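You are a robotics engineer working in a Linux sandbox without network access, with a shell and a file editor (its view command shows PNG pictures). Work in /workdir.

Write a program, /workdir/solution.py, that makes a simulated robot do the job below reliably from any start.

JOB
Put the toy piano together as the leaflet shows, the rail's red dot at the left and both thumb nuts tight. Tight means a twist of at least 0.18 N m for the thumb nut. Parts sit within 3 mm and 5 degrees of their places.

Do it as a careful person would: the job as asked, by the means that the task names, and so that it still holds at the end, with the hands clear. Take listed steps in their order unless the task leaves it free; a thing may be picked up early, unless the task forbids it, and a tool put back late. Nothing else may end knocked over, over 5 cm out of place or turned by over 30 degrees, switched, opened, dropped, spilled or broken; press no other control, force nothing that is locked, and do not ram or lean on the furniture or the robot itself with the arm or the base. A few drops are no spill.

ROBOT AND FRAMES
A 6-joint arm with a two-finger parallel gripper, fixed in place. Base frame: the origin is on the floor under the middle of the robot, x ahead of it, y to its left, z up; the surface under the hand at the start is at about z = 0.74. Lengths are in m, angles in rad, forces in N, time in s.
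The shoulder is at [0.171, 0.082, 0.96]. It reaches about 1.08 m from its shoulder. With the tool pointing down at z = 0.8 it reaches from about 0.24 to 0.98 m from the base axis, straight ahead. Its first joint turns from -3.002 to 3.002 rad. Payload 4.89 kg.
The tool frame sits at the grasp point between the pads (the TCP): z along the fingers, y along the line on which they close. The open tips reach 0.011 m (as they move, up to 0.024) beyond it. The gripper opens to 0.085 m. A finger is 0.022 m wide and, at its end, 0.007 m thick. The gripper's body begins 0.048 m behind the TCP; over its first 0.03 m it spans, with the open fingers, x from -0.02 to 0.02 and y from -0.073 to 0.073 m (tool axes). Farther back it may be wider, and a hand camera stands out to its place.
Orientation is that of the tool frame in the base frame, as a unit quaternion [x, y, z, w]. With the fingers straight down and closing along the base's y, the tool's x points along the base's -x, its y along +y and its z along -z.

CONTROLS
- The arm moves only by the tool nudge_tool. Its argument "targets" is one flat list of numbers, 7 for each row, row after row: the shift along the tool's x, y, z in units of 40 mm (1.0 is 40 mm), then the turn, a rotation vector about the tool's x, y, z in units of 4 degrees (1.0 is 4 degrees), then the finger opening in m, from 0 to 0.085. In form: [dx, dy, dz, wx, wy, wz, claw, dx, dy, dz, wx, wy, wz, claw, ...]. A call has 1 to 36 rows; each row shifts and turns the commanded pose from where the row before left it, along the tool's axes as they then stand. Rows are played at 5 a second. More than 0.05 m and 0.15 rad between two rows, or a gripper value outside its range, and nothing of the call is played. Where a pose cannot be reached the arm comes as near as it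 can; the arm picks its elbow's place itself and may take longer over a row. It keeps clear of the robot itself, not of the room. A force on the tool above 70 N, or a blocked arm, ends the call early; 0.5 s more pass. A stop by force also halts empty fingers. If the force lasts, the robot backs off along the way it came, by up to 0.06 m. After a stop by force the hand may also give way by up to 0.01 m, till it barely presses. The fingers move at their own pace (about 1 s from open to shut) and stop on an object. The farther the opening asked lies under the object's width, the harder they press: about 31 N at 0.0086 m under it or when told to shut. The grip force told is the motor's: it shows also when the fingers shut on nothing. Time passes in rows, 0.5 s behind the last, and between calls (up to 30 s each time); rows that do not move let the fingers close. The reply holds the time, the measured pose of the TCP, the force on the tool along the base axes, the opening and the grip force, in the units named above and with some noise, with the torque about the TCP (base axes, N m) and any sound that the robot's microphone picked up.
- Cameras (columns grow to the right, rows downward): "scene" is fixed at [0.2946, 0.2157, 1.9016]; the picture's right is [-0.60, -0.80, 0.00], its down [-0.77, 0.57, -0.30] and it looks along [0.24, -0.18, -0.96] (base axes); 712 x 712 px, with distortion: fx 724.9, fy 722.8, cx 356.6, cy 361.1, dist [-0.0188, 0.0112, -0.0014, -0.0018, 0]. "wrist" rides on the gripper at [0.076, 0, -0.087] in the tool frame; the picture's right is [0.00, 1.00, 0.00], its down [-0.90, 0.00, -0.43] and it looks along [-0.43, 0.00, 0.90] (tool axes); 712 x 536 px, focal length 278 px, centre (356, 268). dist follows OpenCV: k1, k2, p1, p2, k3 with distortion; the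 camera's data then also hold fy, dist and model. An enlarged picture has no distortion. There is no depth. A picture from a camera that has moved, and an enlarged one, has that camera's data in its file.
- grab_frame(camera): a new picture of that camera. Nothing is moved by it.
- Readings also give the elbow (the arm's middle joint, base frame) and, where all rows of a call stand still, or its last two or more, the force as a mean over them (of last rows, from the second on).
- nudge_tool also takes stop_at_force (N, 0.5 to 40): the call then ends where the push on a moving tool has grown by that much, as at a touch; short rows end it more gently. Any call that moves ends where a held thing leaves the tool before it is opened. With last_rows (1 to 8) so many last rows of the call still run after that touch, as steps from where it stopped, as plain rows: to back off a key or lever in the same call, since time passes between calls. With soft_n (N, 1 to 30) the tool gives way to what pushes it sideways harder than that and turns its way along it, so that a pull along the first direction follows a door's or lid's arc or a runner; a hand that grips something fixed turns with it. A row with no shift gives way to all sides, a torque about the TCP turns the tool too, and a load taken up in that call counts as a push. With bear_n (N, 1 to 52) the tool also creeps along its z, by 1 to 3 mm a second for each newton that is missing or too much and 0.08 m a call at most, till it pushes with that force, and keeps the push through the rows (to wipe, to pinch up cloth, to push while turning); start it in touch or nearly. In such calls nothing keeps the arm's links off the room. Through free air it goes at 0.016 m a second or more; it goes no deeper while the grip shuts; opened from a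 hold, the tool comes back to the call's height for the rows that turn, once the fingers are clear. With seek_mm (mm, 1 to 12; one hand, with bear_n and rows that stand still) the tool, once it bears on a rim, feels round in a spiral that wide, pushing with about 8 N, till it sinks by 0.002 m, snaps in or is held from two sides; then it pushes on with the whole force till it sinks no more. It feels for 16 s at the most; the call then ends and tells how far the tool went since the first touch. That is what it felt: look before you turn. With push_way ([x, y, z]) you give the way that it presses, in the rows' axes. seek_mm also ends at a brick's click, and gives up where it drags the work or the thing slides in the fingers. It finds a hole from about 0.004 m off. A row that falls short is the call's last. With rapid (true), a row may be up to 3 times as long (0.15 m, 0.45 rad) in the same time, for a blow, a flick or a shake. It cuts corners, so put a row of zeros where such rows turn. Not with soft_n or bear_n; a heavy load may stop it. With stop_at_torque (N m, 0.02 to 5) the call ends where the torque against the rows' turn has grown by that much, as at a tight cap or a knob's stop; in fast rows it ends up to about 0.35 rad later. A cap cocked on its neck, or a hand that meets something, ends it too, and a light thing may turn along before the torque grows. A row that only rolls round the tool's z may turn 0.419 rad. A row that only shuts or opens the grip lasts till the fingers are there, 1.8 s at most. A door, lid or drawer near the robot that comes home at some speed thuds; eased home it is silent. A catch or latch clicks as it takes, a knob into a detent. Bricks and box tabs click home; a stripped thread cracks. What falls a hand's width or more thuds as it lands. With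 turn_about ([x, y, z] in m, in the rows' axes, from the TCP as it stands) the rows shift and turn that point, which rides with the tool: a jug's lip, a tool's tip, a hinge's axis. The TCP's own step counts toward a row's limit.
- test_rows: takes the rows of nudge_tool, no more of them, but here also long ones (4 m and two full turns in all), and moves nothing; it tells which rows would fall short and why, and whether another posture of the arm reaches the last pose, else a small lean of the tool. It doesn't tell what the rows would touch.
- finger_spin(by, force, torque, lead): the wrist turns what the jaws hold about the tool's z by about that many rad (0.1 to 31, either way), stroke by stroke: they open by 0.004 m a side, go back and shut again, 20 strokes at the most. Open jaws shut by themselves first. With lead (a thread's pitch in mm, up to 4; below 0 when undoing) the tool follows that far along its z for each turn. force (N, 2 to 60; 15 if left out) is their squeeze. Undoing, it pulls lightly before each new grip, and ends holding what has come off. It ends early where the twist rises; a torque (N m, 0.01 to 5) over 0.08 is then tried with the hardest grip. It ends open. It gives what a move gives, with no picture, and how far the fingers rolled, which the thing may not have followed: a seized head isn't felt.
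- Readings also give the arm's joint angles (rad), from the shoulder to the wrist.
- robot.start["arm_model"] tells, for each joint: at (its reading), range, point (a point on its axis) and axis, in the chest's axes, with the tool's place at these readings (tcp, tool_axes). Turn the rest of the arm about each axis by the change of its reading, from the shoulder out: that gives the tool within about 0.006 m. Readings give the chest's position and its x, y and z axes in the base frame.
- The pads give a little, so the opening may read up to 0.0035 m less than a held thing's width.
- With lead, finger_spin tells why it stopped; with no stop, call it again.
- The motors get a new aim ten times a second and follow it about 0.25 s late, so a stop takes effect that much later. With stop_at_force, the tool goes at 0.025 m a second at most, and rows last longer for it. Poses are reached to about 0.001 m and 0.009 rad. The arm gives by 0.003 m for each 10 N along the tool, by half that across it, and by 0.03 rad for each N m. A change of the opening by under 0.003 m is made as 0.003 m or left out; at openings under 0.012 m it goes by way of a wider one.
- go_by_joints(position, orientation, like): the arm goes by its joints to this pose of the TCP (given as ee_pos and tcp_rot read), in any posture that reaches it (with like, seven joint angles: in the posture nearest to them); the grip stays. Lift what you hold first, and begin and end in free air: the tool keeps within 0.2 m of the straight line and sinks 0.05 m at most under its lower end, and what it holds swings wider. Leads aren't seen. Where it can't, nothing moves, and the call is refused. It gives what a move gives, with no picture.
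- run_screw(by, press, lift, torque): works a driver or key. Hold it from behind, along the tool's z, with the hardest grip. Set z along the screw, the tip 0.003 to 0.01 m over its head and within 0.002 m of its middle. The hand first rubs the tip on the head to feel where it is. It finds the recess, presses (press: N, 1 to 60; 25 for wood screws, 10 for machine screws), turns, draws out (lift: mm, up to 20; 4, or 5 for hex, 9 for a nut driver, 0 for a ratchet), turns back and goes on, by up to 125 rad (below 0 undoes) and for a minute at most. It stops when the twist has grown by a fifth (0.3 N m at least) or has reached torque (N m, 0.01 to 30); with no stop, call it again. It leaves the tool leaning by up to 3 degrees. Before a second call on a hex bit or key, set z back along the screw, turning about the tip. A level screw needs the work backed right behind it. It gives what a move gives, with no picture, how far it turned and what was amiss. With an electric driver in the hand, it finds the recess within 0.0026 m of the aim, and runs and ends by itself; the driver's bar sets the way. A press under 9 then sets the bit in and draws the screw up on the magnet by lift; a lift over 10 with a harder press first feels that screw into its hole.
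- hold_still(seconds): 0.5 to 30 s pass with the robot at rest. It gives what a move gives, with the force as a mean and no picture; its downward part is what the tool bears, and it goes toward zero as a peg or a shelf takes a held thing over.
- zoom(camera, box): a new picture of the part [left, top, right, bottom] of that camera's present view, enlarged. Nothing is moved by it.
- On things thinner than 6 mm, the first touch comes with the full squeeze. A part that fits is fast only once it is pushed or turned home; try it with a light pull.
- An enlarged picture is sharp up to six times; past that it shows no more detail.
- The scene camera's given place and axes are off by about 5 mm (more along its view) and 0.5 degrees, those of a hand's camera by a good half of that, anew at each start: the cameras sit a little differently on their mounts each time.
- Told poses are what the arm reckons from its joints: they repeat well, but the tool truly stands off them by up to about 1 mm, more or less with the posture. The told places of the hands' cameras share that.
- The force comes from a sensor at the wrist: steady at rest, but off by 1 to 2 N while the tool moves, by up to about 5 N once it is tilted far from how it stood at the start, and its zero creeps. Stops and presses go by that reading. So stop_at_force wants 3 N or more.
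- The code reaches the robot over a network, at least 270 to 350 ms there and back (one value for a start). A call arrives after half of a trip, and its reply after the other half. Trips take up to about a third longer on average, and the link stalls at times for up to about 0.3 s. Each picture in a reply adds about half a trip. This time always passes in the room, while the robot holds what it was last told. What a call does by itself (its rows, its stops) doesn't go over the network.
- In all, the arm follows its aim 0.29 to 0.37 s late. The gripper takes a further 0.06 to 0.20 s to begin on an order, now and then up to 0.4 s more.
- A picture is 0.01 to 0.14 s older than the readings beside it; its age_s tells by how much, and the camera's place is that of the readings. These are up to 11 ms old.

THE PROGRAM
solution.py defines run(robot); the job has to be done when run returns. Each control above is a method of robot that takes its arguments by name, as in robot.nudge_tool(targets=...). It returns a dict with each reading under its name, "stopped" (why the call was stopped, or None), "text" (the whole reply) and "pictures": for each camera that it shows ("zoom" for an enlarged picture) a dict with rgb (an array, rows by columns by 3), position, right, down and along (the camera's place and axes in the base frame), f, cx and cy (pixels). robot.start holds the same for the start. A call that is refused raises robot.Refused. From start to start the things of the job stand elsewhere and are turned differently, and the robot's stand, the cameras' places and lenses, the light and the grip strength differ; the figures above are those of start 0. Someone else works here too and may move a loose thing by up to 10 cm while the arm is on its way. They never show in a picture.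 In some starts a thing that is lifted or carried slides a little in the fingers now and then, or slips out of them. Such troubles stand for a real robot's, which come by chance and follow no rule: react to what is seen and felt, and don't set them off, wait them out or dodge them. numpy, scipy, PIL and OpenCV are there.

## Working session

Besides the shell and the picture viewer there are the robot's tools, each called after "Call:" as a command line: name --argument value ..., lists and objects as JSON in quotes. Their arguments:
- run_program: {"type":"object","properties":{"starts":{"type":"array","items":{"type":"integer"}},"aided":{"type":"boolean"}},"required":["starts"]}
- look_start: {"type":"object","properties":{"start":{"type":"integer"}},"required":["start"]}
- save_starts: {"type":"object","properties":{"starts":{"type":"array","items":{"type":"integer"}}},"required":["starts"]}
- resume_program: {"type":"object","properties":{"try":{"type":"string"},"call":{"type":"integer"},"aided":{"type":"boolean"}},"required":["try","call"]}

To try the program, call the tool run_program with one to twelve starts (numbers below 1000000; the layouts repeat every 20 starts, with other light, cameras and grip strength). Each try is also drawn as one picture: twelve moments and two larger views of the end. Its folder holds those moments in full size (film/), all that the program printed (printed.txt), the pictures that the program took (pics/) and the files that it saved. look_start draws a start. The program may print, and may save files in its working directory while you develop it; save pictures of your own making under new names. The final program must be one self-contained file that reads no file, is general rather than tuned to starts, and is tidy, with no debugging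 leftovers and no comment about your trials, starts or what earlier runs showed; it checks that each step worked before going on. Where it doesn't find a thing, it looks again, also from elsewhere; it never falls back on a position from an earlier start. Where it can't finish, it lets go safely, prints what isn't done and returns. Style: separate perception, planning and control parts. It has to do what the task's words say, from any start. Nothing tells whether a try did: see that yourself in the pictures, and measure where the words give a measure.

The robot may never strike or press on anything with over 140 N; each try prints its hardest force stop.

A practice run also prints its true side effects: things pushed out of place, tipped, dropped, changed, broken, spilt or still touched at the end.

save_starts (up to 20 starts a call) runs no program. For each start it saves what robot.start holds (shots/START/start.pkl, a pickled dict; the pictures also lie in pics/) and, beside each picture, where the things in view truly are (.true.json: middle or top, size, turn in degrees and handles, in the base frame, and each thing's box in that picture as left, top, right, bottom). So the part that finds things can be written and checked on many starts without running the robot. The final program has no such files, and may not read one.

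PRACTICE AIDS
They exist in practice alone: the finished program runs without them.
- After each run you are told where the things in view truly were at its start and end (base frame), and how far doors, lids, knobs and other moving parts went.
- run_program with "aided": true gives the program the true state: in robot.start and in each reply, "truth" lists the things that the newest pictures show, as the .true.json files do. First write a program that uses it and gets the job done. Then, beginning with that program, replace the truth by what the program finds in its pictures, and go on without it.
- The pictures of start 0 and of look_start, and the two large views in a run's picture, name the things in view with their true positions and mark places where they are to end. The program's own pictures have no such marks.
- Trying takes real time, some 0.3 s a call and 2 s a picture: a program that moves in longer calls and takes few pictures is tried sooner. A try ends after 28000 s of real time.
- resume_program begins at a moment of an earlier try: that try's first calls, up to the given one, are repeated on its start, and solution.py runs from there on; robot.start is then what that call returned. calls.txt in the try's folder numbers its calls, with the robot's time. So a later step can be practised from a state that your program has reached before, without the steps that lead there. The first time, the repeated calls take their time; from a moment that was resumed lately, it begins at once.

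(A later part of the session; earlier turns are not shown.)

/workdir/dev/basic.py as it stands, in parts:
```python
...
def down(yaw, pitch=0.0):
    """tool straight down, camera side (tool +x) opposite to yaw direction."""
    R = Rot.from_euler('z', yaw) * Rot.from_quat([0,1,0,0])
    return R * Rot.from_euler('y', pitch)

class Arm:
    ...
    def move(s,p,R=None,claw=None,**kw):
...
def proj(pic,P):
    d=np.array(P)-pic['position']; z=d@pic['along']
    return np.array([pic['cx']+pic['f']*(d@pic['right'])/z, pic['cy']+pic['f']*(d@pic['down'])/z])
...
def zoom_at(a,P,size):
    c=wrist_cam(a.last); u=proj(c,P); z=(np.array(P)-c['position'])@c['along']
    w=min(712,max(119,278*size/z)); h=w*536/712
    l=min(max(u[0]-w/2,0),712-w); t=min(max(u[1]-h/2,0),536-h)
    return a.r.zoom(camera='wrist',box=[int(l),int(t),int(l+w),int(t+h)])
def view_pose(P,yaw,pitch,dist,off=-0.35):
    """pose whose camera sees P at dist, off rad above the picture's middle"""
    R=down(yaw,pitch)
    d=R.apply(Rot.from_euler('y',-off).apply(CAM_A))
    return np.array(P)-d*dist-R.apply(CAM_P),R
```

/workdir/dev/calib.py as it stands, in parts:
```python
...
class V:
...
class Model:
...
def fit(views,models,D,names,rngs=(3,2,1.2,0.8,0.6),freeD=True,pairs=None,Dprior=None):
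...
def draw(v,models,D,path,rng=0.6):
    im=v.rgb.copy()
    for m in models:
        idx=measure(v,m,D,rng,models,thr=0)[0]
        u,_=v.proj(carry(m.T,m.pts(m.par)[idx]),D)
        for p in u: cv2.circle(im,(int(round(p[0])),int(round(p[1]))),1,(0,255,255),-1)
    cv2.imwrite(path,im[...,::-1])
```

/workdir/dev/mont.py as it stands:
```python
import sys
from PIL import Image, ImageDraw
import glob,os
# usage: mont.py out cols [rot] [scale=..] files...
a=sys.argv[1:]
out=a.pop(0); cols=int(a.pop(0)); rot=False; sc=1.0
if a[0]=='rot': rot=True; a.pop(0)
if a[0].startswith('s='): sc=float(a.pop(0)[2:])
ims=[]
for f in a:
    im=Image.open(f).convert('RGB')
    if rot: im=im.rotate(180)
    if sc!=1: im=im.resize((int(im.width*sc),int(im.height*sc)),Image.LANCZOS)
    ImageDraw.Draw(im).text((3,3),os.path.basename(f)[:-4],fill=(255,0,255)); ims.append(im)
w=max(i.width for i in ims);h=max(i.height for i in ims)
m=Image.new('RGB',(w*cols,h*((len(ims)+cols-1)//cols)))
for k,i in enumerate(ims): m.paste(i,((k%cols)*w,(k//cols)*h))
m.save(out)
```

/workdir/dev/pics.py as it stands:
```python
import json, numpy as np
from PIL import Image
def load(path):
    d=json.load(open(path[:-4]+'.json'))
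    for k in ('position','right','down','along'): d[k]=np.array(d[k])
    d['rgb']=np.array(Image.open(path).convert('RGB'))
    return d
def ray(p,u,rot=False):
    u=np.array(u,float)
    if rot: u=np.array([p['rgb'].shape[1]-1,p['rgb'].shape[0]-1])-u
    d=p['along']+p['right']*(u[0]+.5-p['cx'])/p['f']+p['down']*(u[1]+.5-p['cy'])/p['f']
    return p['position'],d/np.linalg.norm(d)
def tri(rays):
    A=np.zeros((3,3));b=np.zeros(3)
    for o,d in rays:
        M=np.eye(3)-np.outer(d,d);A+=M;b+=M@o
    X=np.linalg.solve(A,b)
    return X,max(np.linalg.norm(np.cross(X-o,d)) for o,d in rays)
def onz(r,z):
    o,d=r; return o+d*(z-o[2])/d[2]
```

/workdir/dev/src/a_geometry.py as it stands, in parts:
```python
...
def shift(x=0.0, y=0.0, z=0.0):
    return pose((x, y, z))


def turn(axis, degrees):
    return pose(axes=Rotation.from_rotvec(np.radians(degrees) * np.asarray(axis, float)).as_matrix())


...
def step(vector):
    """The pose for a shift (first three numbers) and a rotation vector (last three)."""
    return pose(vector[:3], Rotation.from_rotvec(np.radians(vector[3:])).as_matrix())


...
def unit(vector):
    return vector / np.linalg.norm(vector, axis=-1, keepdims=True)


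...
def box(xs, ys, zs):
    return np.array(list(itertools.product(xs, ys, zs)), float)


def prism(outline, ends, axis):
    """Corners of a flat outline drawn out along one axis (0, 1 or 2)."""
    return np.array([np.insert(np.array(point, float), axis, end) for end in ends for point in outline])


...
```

View /tmp/a.png

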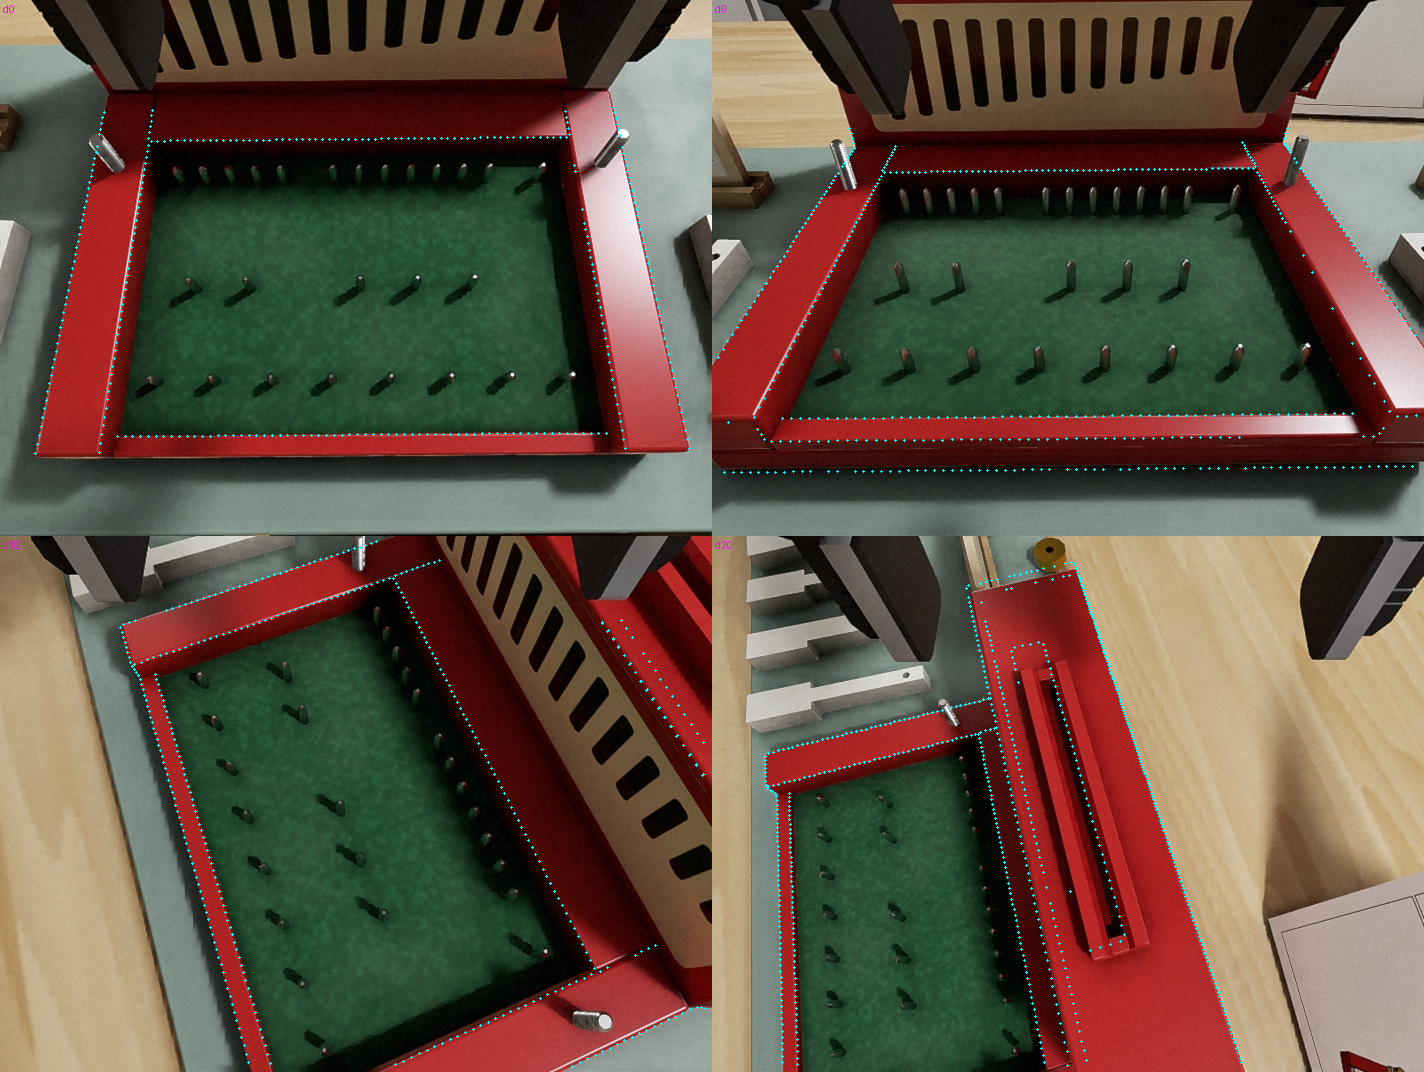

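```bash
cd /workdir/dev; cat > ba.py <<'E'
from calib import *
import glob,pickle
def matches(views,maxd=260):
    sift=cv2.SIFT_create(3000,contrastThreshold=0.01); F=[]
    for v in views:
        k,d=sift.detectAndCompute(cv2.cvtColor(v.rgb,cv2.COLOR_RGB2GRAY),None); F.append((np.array([x.pt for x in k])-0.25,d))
    bf=cv2.BFMatcher(); out=[]
    for i,j in itertools.combinations(range(len(views)),2):
        b=np.linalg.norm(views[i].told[:3,3]-views[j].told[:3,3])
        if b<10 or b>maxd: continue
        m=[a for a,c in bf.knnMatch(F[i][1],F[j][1],k=2) if a.distance<0.7*c.distance]
        if len(m)<8: continue
        a=F[i][0][[x.queryIdx for x in m]];c=F[j][0][[x.trainIdx for x in m]]
        e,P=gap(views[i],views[j],a,c,np.eye(4)); ok=(np.abs(e)<7)&(P[:,2]>730)&(P[:,2]<900)
        if ok.sum()>=8:
            k=np.flatnonzero(ok); k=np.random.default_rng(0).permutation(k)[:80]; out.append((i,j,a[k],c[k]))
    return out
def rays(v,u,D):
    T=v.told@D; return T[:3,3],unit(np.c_[(u-v.c)/v.f,np.ones(len(u))]@T[:3,:3].T)
def gap(v,w,a,c,D,D2=None):
    o1,d1=rays(v,a,D);o2,d2=rays(w,c,D if D2 is None else D2); n=np.cross(d1,d2); nn=np.linalg.norm(n,axis=1)
    t=(np.cross(o2-o1,d2)*n).sum(1)/nn**2
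    return (n@(o2-o1))/nn,o1+d1*t[:,None]
if __name__=='__main__':
    views=[V(f) for f in sorted(glob.glob(sys.argv[1]+'/pics/*zoom.png'))[int(sys.argv[2]):]]
    M=matches(views); print(len(M),sum(len(m[2]) for m in M))
    res=lambda x: np.concatenate([gap(views[i],views[j],a,c,step(x))[0] for i,j,a,c in M])
    r=least_squares(res,np.zeros(6),loss='soft_l1',f_scale=0.3); r=least_squares(res,r.x,loss='cauchy',f_scale=0.15)
    print(r.x,np.median(np.abs(r.fun)),np.sqrt(np.diag(np.linalg.inv(r.jac.T@r.jac)))*0.15)
    for i,j,a,c in M:
        e,P=gap(views[i],views[j],a,c,step(r.x)); print(views[i].name,views[j].name,len(e),np.median(e).round(2),np.median(np.abs(e-np.median(e))).round(2),np.percentile(P[:,2],[25,50,75]))
E
python3 ba.py ../runs/003_start0 7 | head -70
```

```text
126 4920
[ 0.55  1.43 -6.87  0.03  0.28  0.28] 0.19402439404224248 [0.05 0.1  0.08 0.01 0.01 0.01]
011 016 80 0.14 0.23 [764.88 766.03 767.44]
011 017 59 0.22 0.21 [766.17 767.19 768.08]
011 018 61 0.13 0.2 [766.07 767.34 768.92]
011 020 80 -0.37 0.2 [763.66 764.89 767.02]
011 021 62 -0.19 0.21 [764.37 765.37 773.86]
011 022 42 -0.19 0.19 [764.2  764.98 766.01]
011 025 24 0.17 0.52 [764.84 765.39 775.83]
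011 026 22 0.22 0.2 [764.73 765.03 765.39]
011 027 15 0.3 0.15 [765.11 765.64 768.14]
011 029 61 -0.29 0.24 [764.65 765.09 765.93]
011 030 56 -0.36 0.19 [764.81 765.44 765.87]
011 032 45 -0.29 0.18 [765.06 765.43 765.94]
011 035 78 0.1 0.25 [765.97 766.7  767.96]
011 036 63 0.16 0.21 [766.09 766.5  767.18]
011 037 51 0.06 0.23 [765.72 766.27 766.9 ]
011 039 14 0.33 0.22 [765.07 765.41 768.43]
011 043 41 -0.15 0.27 [765.31 765.69 766.07]
012 016 33 0.02 0.17 [764.74 765.41 766.17]
012 017 80 0.04 0.09 [765.87 766.5  766.89]
012 020 41 -0.14 0.28 [764.15 765.38 765.96]
012 021 80 -0.13 0.14 [764.78 765.34 766.35]
012 026 32 0.02 0.23 [765.07 765.26 765.8 ]
012 029 21 -0.01 0.13 [765.03 765.46 765.58]
012 030 80 -0.16 0.09 [765.01 765.37 765.69]
012 035 41 0.14 0.1 [765.46 765.82 766.33]
012 036 80 0.02 0.14 [765.55 765.9  766.2 ]
012 039 10 0.49 0.19 [764.33 765.25 766.41]
012 043 13 0.09 0.16 [765.32 765.35 765.46]
013 016 38 -0.01 0.2 [764.75 765.57 766.41]
013 018 80 0.02 0.14 [765.84 766.47 767.17]
013 020 36 -0.12 0.09 [764.27 765.02 765.94]
013 022 80 -0.13 0.1 [764.74 765.2  766.32]
013 025 11 0.06 0.3 [765.35 765.48 766.03]
013 027 44 0.14 0.2 [765.41 765.8  766.49]
013 029 45 -0.06 0.11 [764.57 765.22 765.91]
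013 032 80 -0.13 0.15 [765.07 765.36 765.97]
013 035 31 0.03 0.16 [765.32 765.86 766.29]
013 037 71 -0.04 0.09 [765.54 765.95 766.42]
013 039 16 0.18 0.15 [764.77 765.05 765.54]
013 043 19 0.05 0.12 [765.45 765.58 765.9 ]
016 020 80 -0.16 0.27 [764.96 765.39 766.39]
016 021 36 -0.18 0.21 [765.28 765.55 766.33]
016 022 26 -0.12 0.23 [765.09 765.41 765.79]
016 025 21 0.16 0.39 [765.33 765.83 777.85]
016 026 15 -0.02 0.25 [765.19 765.46 765.71]
016 027 17 0.19 0.21 [765.38 765.73 766.01]
016 029 54 0.07 0.3 [764.93 765.29 765.74]
016 030 43 -0.13 0.15 [764.66 765.3  765.52]
016 032 35 0.01 0.19 [765.2  765.45 765.64]
016 035 80 -0.1 0.23 [765.11 766.27 767.14]
016 036 56 -0.12 0.18 [765.21 765.86 766.93]
016 037 43 -0.07 0.18 [765.37 766.01 767.58]
016 039 14 0.32 0.21 [764.68 765.67 766.15]
016 043 45 0.06 0.15 [765.2  765.4  765.71]
017 020 26 -0.16 0.22 [765.47 765.85 766.16]
017 021 74 -0.01 0.15 [765.51 765.72 766.14]
017 026 18 -0.11 0.26 [765.48 765.58 765.77]
017 029 20 0.17 0.28 [765.15 765.52 766.12]
017 030 67 -0.02 0.09 [765.35 765.5  765.74]
017 035 47 0.23 0.16 [765.34 766.14 766.73]
017 036 78 0.09 0.13 [765.22 765.65 766.37]
017 039 13 0.5 0.14 [765.53 765.81 766.24]
017 043 13 0.19 0.18 [765.25 765.66 765.88]
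018 020 31 -0.12 0.15 [764.93 765.53 765.89]
018 022 80 -0.05 0.12 [765.4  765.62 765.9 ]
018 025 8 0.18 0.14 [765.22 765.49 766.25]
018 027 35 -0.02 0.13 [765.54 765.68 765.98]
018 029 31 0.02 0.13 [765.31 765.57 765.82]
```

```bash
cd /workdir; cat dev/basic.py > solution.py; cat >> solution.py <<'E'
def scene_zoom(robot,P,size):
    c=robot.start['pictures']['scene']; u=proj(c,P); z=(np.array(P)-c['position'])@c['along']; w=max(119,c['f']*size/z)
    l=min(max(u[0]-w/2,0),712-w); t=min(max(u[1]-w/2,0),712-w)
    return robot.zoom(camera='scene',box=[int(l),int(t),int(l+w),int(t+w)])
def run(robot):
    a=Arm(robot)
    # gripper seen from the scene camera
    c=robot.start['pictures']['scene']
    x=-np.array(c['along']); z=np.array([0.6,0.8,0]); z=z-x*(x@z); z/=np.linalg.norm(z)
    P=c['position']-x*0.75
    R=Rot.from_matrix(np.stack([x,np.cross(z,x),z],1))
    print(robot.go_by_joints(position=list(P),orientation=list(R.as_quat()))['text']); a.p=P; a.R=R
    for w in (0.085,0.06,0.035,0.022,0.011,0.0):
        r=a.move(P,claw=w); r=robot.hold_still(seconds=1); print(w,r['grip_width'],r['ee_pos'],r['tcp_rot'])
        scene_zoom(robot,P-z*0.04,0.2); robot.grab_frame(camera='wrist')
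    R=R*Rot.from_euler('z',np.pi/2); a.move(P,R,0.022);  r=robot.hold_still(seconds=1);print(r['ee_pos'],r['tcp_rot'])
    scene_zoom(robot,P-z*0.1,0.32)
    R=down(0);P=np.array([0.55,0.0,1.05])
    robot.go_by_joints(position=list(P),orientation=list(R.as_quat())); a.p=P; a.R=R; a.claw=0.085
    for T,yaw,pitch,dist,sizes in (([0.66,0.025,0.83],0,-0.7,0.28,(0.3,)),([0.70,0.025,0.885],0,-0.3,0.16,(0.28,0.14)),([0.70,0.025,0.885],0,0.4,0.16,(0.14,)),([0.70,0.075,0.885],-1.5,0.,0.14,(0.08,)),
            ([0.66,0.145,0.83],-1.5,-0.6,0.22,(0.26,)),([0.56,0.145,0.77],-0.8,-0.6,0.16,(0.1,)),([0.56,0.025,0.77],0,0,0.25,(0.3,)),([0.66,-0.095,0.83],1.5,-0.6,0.22,(0.26,)),([0.689,-0.303,0.76],0,0.2,0.18,(0.28,0.14)),([0.689,-0.303,0.76],0,-0.4,0.18,(0.28,))):
        p,R=view_pose(T,yaw,pitch,dist); a.move([a.p[0],a.p[1],1.0]); a.move([p[0],p[1],1.0],R); a.move(p,R); robot.hold_still(seconds=0.5)
        for s in sizes: zoom_at(a,T,s)
E
```

```text
(no output)
```

Call:
run_program --starts '[0]'

```text
start 0: the program ran to its end; ended at 109 s after 81 calls; force stops 0; side effects: none; picture: runs/004_start0/film.png
truly, at the start (base frame, m): toy piano case middle [0.629, 0.025, 0.819], turned -90.0 degrees; right-notched piano key middle [0.565, -0.194, 0.757], turned -88.0 degrees; twin-notched piano key middle [0.563, 0.19, 0.757], turned -92.0 degrees; left-notched piano key middle [0.562, 0.348, 0.757], turned -88.0 degrees; right-notched piano key middle [0.563, 0.243, 0.757], turned -92.0 degrees; twin-notched piano key middle [0.566, -0.3, 0.757], turned -88.0 degrees; twin-notched piano key middle [0.562, 0.296, 0.757], turned -92.0 degrees; left-notched piano key middle [0.565, -0.141, 0.757], turned -88.0 degrees; plain piano key middle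 [0.565, -0.246, 0.757], turned -92.0 degrees; sharp piano key middle [0.395, 0.413, 0.754], turned 124.0 degrees; sharp piano key middle [0.588, 0.41, 0.763], turned 94.0 degrees; sharp piano key middle [0.562, 0.471, 0.763], turned -89.0 degrees; sharp piano key middle [0.389, -0.266, 0.754], turned -145.0 degrees; sharp piano key middle [0.531, -0.4, 0.763], turned -77.0 degrees; key rail middle [0.689, -0.303, 0.756], turned -84.0 degrees; music rest middle [0.678, 0.265, 0.787], turned -90.0 degrees
truly, at the end (base frame, m): toy piano case middle [0.629, 0.025, 0.819], turned -90.0 degrees; right-notched piano key middle [0.565, -0.194, 0.757], turned -88.0 degrees; twin-notched piano key middle [0.563, 0.19, 0.757], turned -92.0 degrees; left-notched piano key middle [0.562, 0.348, 0.757], turned -88.0 degrees; right-notched piano key middle [0.563, 0.243, 0.757], turned -92.0 degrees; twin-notched piano key middle [0.566, -0.3, 0.757], turned -88.0 degrees; twin-notched piano key middle [0.562, 0.296, 0.757], turned -92.0 degrees; left-notched piano key middle [0.565, -0.141, 0.757], turned -88.0 degrees; plain piano key middle [0.565, -0.246, 0.757], turned -92.0 degrees; sharp piano key middle [0.395, 0.413, 0.754], turned 124.0 degrees; sharp piano key middle [0.588, 0.41, 0.763], turned 94.0 degrees; sharp piano key middle [0.562, 0.471, 0.763], turned -89.0 degrees; sharp piano key middle [0.531, -0.4, 0.763], turned -77.0 degrees; key rail middle [0.689, -0.303, 0.756], turned -84.0 degrees; music rest middle [0.678, 0.265, 0.787], turned -90.0 degrees; thumb nut middle [0.734, 0.277, 0.756], turned 9.0 degrees
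0834, 1.1853] [0.578, 0.408, 0.672, -0.219]
move [0.4725 0.0837 1.185 ] [0.4724, 0.0834, 1.1853] None []
0.035 0.0352 [0.4724, 0.0834, 1.1853] [0.578, 0.408, 0.672, -0.219]
move [0.4725 0.0837 1.185 ] [0.4724, 0.0834, 1.1853] None []
0.022 0.0223 [0.4724, 0.0834, 1.1853] [0.578, 0.408, 0.672, -0.219]
move [0.4725 0.0837 1.185 ] [0.4724, 0.0834, 1.1853] None []
0.011 0.0113 [0.4724, 0.0834, 1.1853] [0.578, 0.408, 0.672, -0.219]
move [0.4725 0.0837 1.185 ] [0.4724, 0.0834, 1.1853] None []
0.0 0.0 [0.4724, 0.0834, 1.1853] [0.578, 0.408, 0.672, -0.219]
move [0.4725 0.0837 1.185 ] [0.4724, 0.0834, 1.1854] None []
[0.4725, 0.0833, 1.1853] [0.698, -0.119, 0.321, -0.629]
move [0.55 0.   1.  ] [0.5503, -0.0, 1.0001] None []
move [0.5742 0.025  1.    ] [0.5743, 0.0255, 1.0008] None []
move [0.5742 0.025  1.0084] [0.5741, 0.0252, 1.0088] None []
move [0.5742 0.025  1.    ] [0.5741, 0.025, 1.0] None []
move [0.7367 0.025  1.    ] [0.7362, 0.0256, 1.0] None []
move [0.7367 0.025  0.972 ] [0.7364, 0.0251, 0.9721] None []
move [0.7367 0.025  1.    ] [0.7362, 0.025, 1.0005] None []
move [0.7841 0.025  1.    ] [0.784, 0.0257, 1.0006] None []
move [0.7841 0.025  0.9279] [0.7837, 0.0258, 0.9284] None []
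move [0.7841 0.025  1.    ] [0.7843, 0.0256, 1.0004] None []
move [0.7044 0.0125 1.    ] [0.7044, 0.0129, 0.9998] None []
move [0.7044 0.0125 0.9374] [0.7043, 0.0128, 0.9371] None []
move [0.7044 0.0125 1.    ] [0.7046, 0.0128, 1.0001] None []
move [0.6579 0.1741 1.    ] [0.6583, 0.1736, 0.9997] None []
move [0.6579 0.1741 0.97  ] [0.6579, 0.175, 0.9695] None []
move [0.6579 0.1741 1.    ] [0.6576, 0.1748, 1.0002] None []
move [0.5665 0.1383 1.    ] [0.5664, 0.1389, 1.0004] None []
move [0.5665 0.1383 0.8639] [0.5667, 0.139, 0.8638] None []
move [0.5665 0.1383 1.    ] [0.5663, 0.1388, 1.0] None []
move [0.6121 0.025  1.    ] [0.6122, 0.025, 1.0001] None []
move [0.6121 0.025  0.9318] [0.6123, 0.0256, 0.9315] None []
move [0.6121 0.025  1.    ] [0.6125, 0.0251, 1.0002] None []
move [ 0.6579 -0.1241  1.    ] [0.6587, -0.1239, 0.9998] None []
move [ 0.6579 -0.1241  0.97  ] [0.658, -0.1232, 0.97] None []
move [ 0.6579 -0.1241  1.    ] [0.6579, -0.1232, 1.0002] None []
move [ 0.765 -0.303  1.   ] [0.7646, -0.3032, 0.9996] None []
move [ 0.765  -0.303   0.8386] [0.7642, -0.303, 0.8386] None []
move [ 0.765 -0.303  1.   ] [0.7647, -0.3025, 0.9993] None []
move [ 0.7073 -0.303   1.    ] [0.7076, -0.302, 1.0006] None []
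move [ 0.7073 -0.303   0.8678] [0.7069, -0.3026, 0.8676] None []
```

```bash
cd /workdir/runs/004_start0/pics; ls *.png | tr '\n' ' '; F=($(ls *zoom.png)); W=($(ls *wrist.png)); python3 ../../../dev/mont.py /tmp/a.png 2 ${F[0]} ${F[3]} ${F[6]} ${W[4]}; python3 ../../../dev/mont.py /tmp/b.png 2 rot ${F[7]} ${F[10]} ${F[11]} ${F[12]} ${F[13]} ${F[16]}
```

```text
000_scene.png 000_wrist.png 005_zoom.png 006_wrist.png 009_zoom.png 010_wrist.png 014_zoom.png 015_wrist.png 019_zoom.png 020_wrist.png 024_zoom.png 025_wrist.png 028_zoom.png 029_wrist.png 033_zoom.png 041_zoom.png 047_zoom.png 048_zoom.png 054_zoom.png 060_zoom.png 066_zoom.png 072_zoom.png 079_zoom.png 085_zoom.png 091_zoom.png 092_zoom.png 098_zoom.png 
```

View /tmp/a.png

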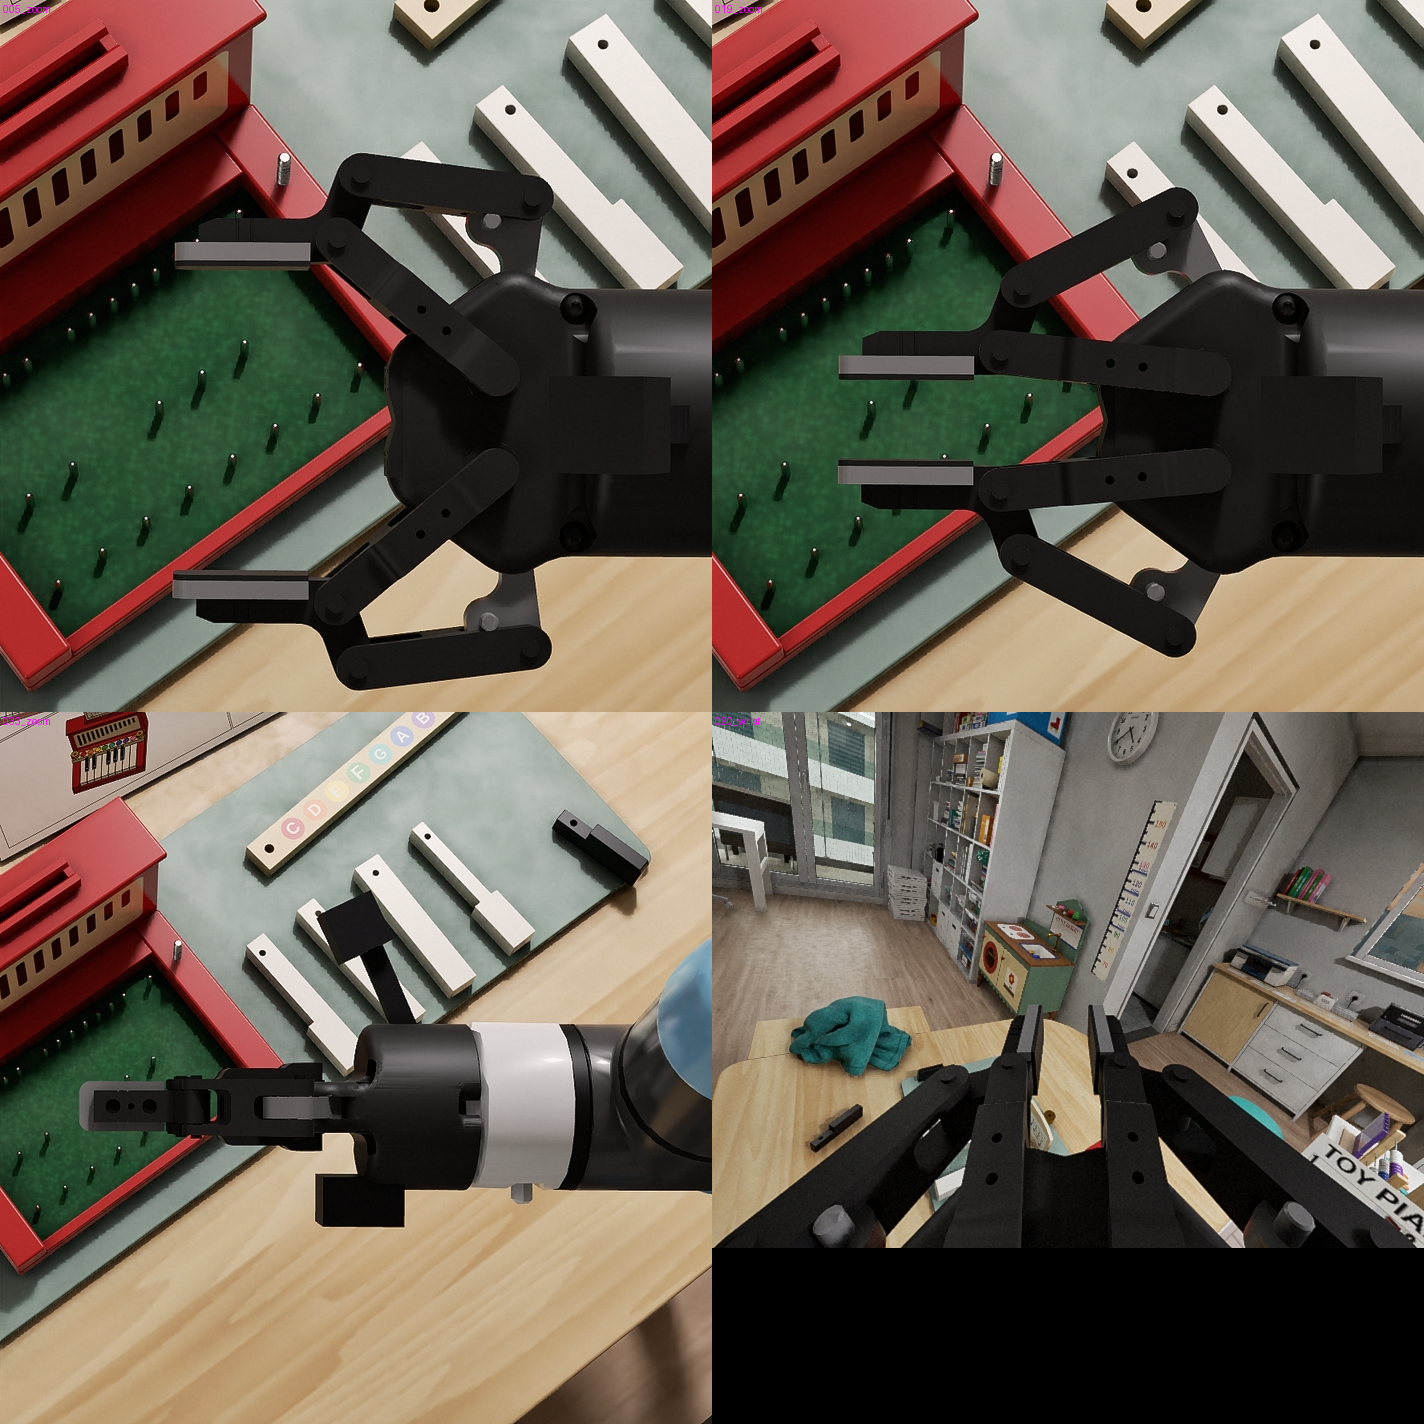

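View /tmp/b.png

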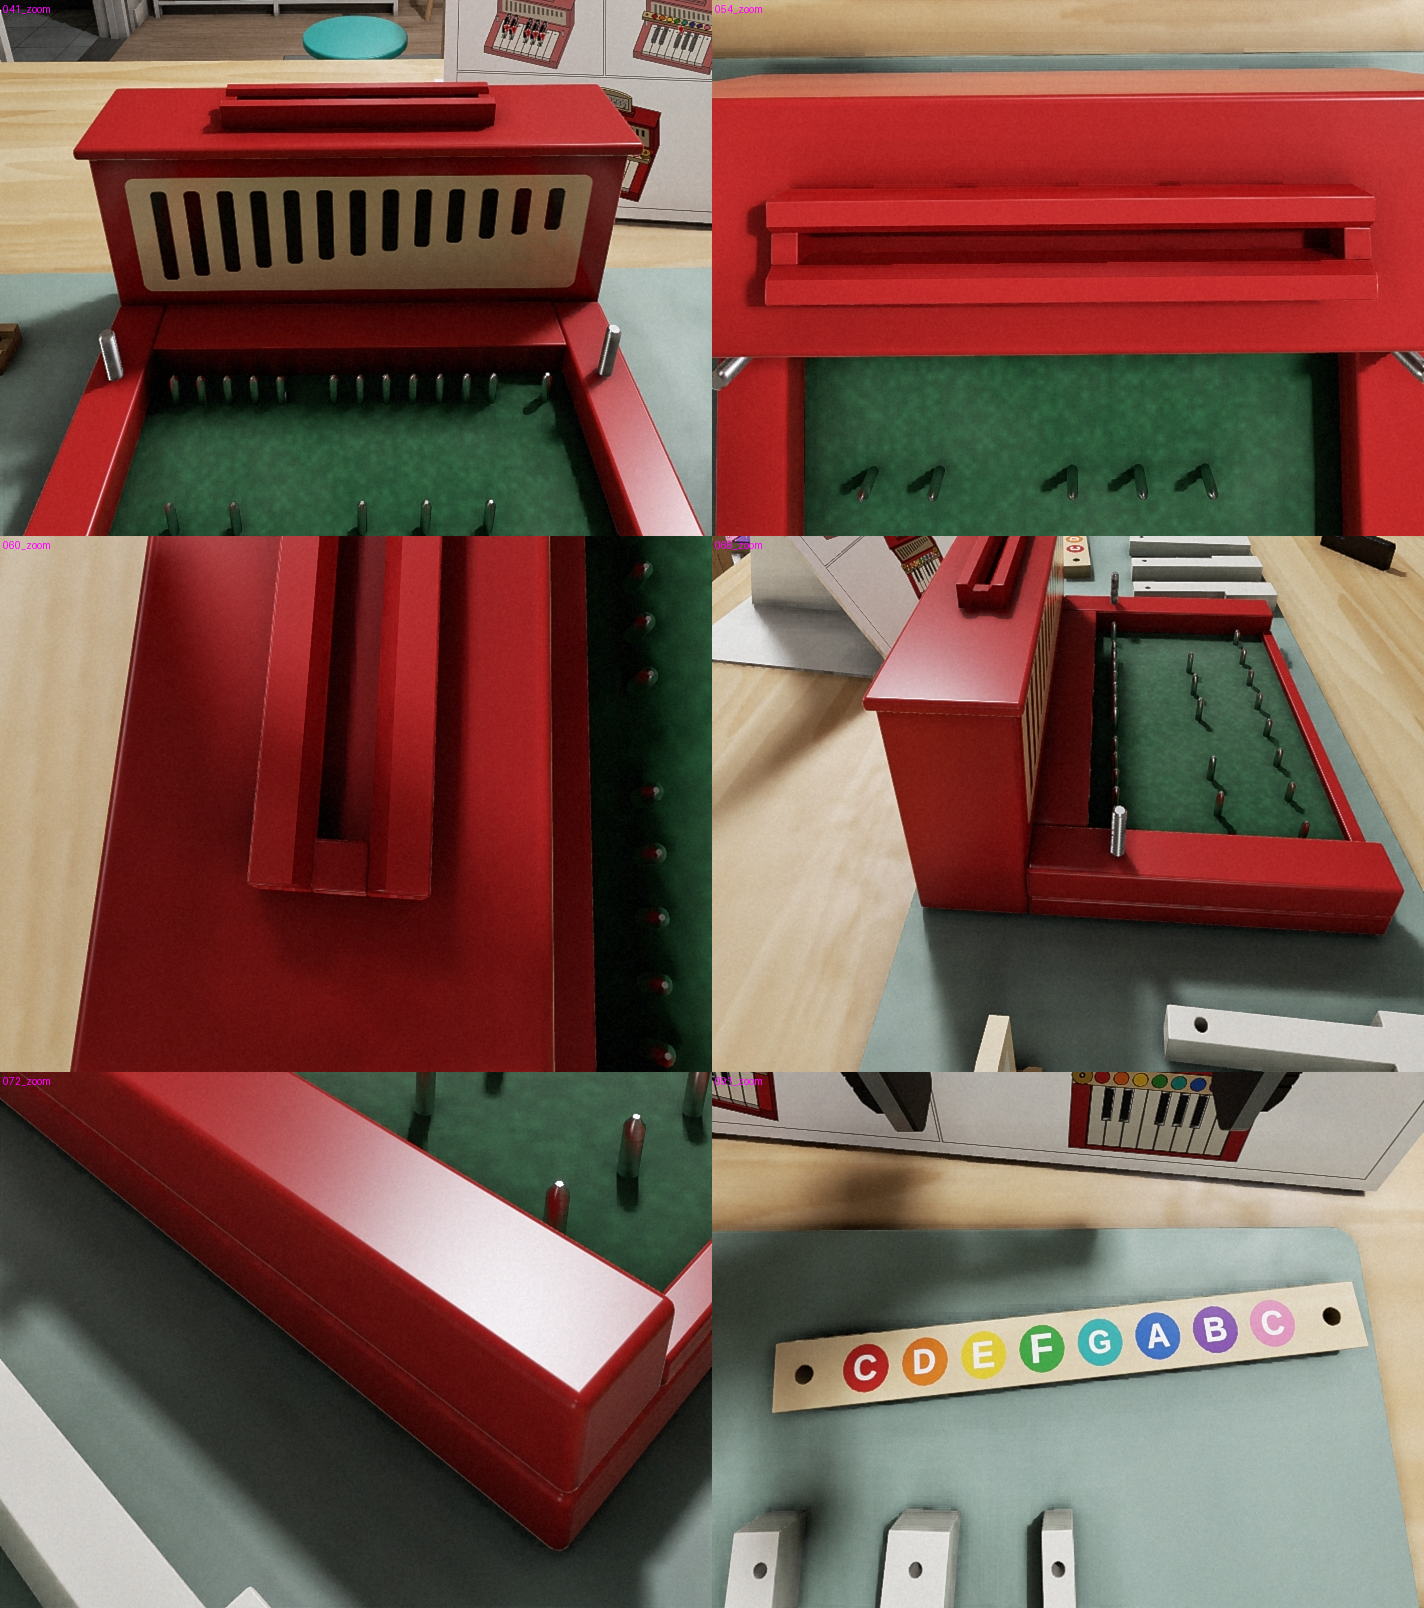

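```bash
cd /workdir/dev; cat > /tmp/t.py <<'E'
import sys; sys.path.insert(0,'/workdir/dev')
from calib import *
import pickle
def case(p):
    s=[]
    for g in (-1,1):
        s.append(box((g*p['xi'],g*p['xo']),(p['yf'],p['yu']),(0,p['zc'])))
    s.append(box((-p['xi'],p['xi']),(p['yb'],p['yu']),(0,p['zc'])))
    s.append(box((-p['xi'],p['xi']),(p['yf'],p['ys']),(0,p['zs'])))
    s.append(box((-p['xi'],p['xi']),(p['ys'],p['yb']),(0,15.5)))
    s.append(box((-p['xo'],p['xo']),(p['yu'],p['yub']),(0,p['zu'])))
    s.append(box((-p['xt'],p['xt']),(p['yt'],p['ytb']),(p['zu'],p['zt'])))
    for g in (-1,1):
        y=lambda d:p['yg']+g*d
        s.append(prism([(y(p['g0']),p['zt']),(y(p['g2']),p['zt']),(y(p['g2']),p['zg']),(y(p['g1']),p['zg']),(y(p['g0']),p['zh'])],(-p['xg'],p['xg']),0))
        s.append(box((g*p['xh'],g*p['xg']),(y(-p['g0']),y(p['g0'])),(p['zt'],p['zh'])))
    return s,[]
par=dict(xi=93,xo=119,yf=-104,yu=52,zc=33,yb=24,ys=-97,zs=20,yub=102,zu=122,xt=123,yt=48,ytb=104,zt=128,xg=62,xh=56,yg=76,g0=3.5,g1=5.5,g2=10,zg=140,zh=137)
m=Model(case,par,shift(629.3,25.8,749.5)@turn(Z,-89.85),spacing=2.5)
views=[V(f'/workdir/runs/003_start0/pics/{k:03d}_zoom.png') for k in (11,12,13,16,17,18,20,21,22,25,26,27,29,30,32,35,36,37,39,40,43)]+[V(f'/workdir/runs/004_start0/pics/{k:03d}_zoom.png') for k in (41,47,48,54,60,66,72,79,85)]
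D=step([0.55,1.43,-6.87,0.03,0.28,0.28])
import calib
D=fit(views,[m],D,[k for k in par if k not in('zc','yf','g0','g1','zh','zu')],rngs=(3,2,1.5),freeD=False)
D=fit(views,[m],D,[k for k in par if k not in('yf',)],rngs=(1.5,1,0.8),freeD=True)
pickle.dump((D,m.T,par),open('/tmp/case.pkl','wb'))
for k in (21,24,25,26): draw(views[k],[m],D,f'/tmp/d{k}.png')
E
python3 /tmp/t.py; python3 mont.py /tmp/a.png 2 rot /tmp/d21.png /tmp/d24.png /tmp/d25.png /tmp/d26.png
```

```text
3 10524 med 0.264 D [ 0.55  1.43 -6.87  0.03  0.28  0.28]
2 11062 med 0.217 D [ 0.55  1.43 -6.87  0.03  0.28  0.28]
1.5 10881 med 0.193 D [ 0.55  1.43 -6.87  0.03  0.28  0.28]
{'xi': 95.46, 'xo': 118.41, 'yu': 52.2, 'yb': 26.23, 'ys': -96.85, 'zs': 20.51, 'yub': 100.69, 'xt': 122.21, 'yt': 48.1, 'ytb': 103.2, 'zt': 126.95, 'xg': 61.18, 'xh': 55.71, 'yg': 73.68, 'g2': 10.26, 'zg': 139.58}
[629.34  25.99 749.47] [-89.78  -0.01  -0.03]
1.5 10890 med 0.135 D [ 0.68  0.75 -7.07 -0.11  0.27  0.27]
1 10918 med 0.117 D [ 0.65  0.69 -7.07 -0.12  0.27  0.26]
0.8 10864 med 0.109 D [ 0.63  0.68 -7.07 -0.12  0.28  0.26]
{'xi': 95.46, 'xo': 118.52, 'yu': 52.54, 'zc': 34.24, 'yb': 26.36, 'ys': -96.75, 'zs': 21.36, 'yub': 100.89, 'zu': 123.26, 'xt': 122.51, 'yt': 48.19, 'ytb': 103.36, 'zt': 128.02, 'xg': 61.18, 'xh': 55.77, 'yg': 73.79, 'g0': 3.26, 'g1': 5.23, 'g2': 10.28, 'zg': 140.74, 'zh': 137.79}
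[629.16  25.95 748.4 ] [-89.78  -0.03   0.04]
```

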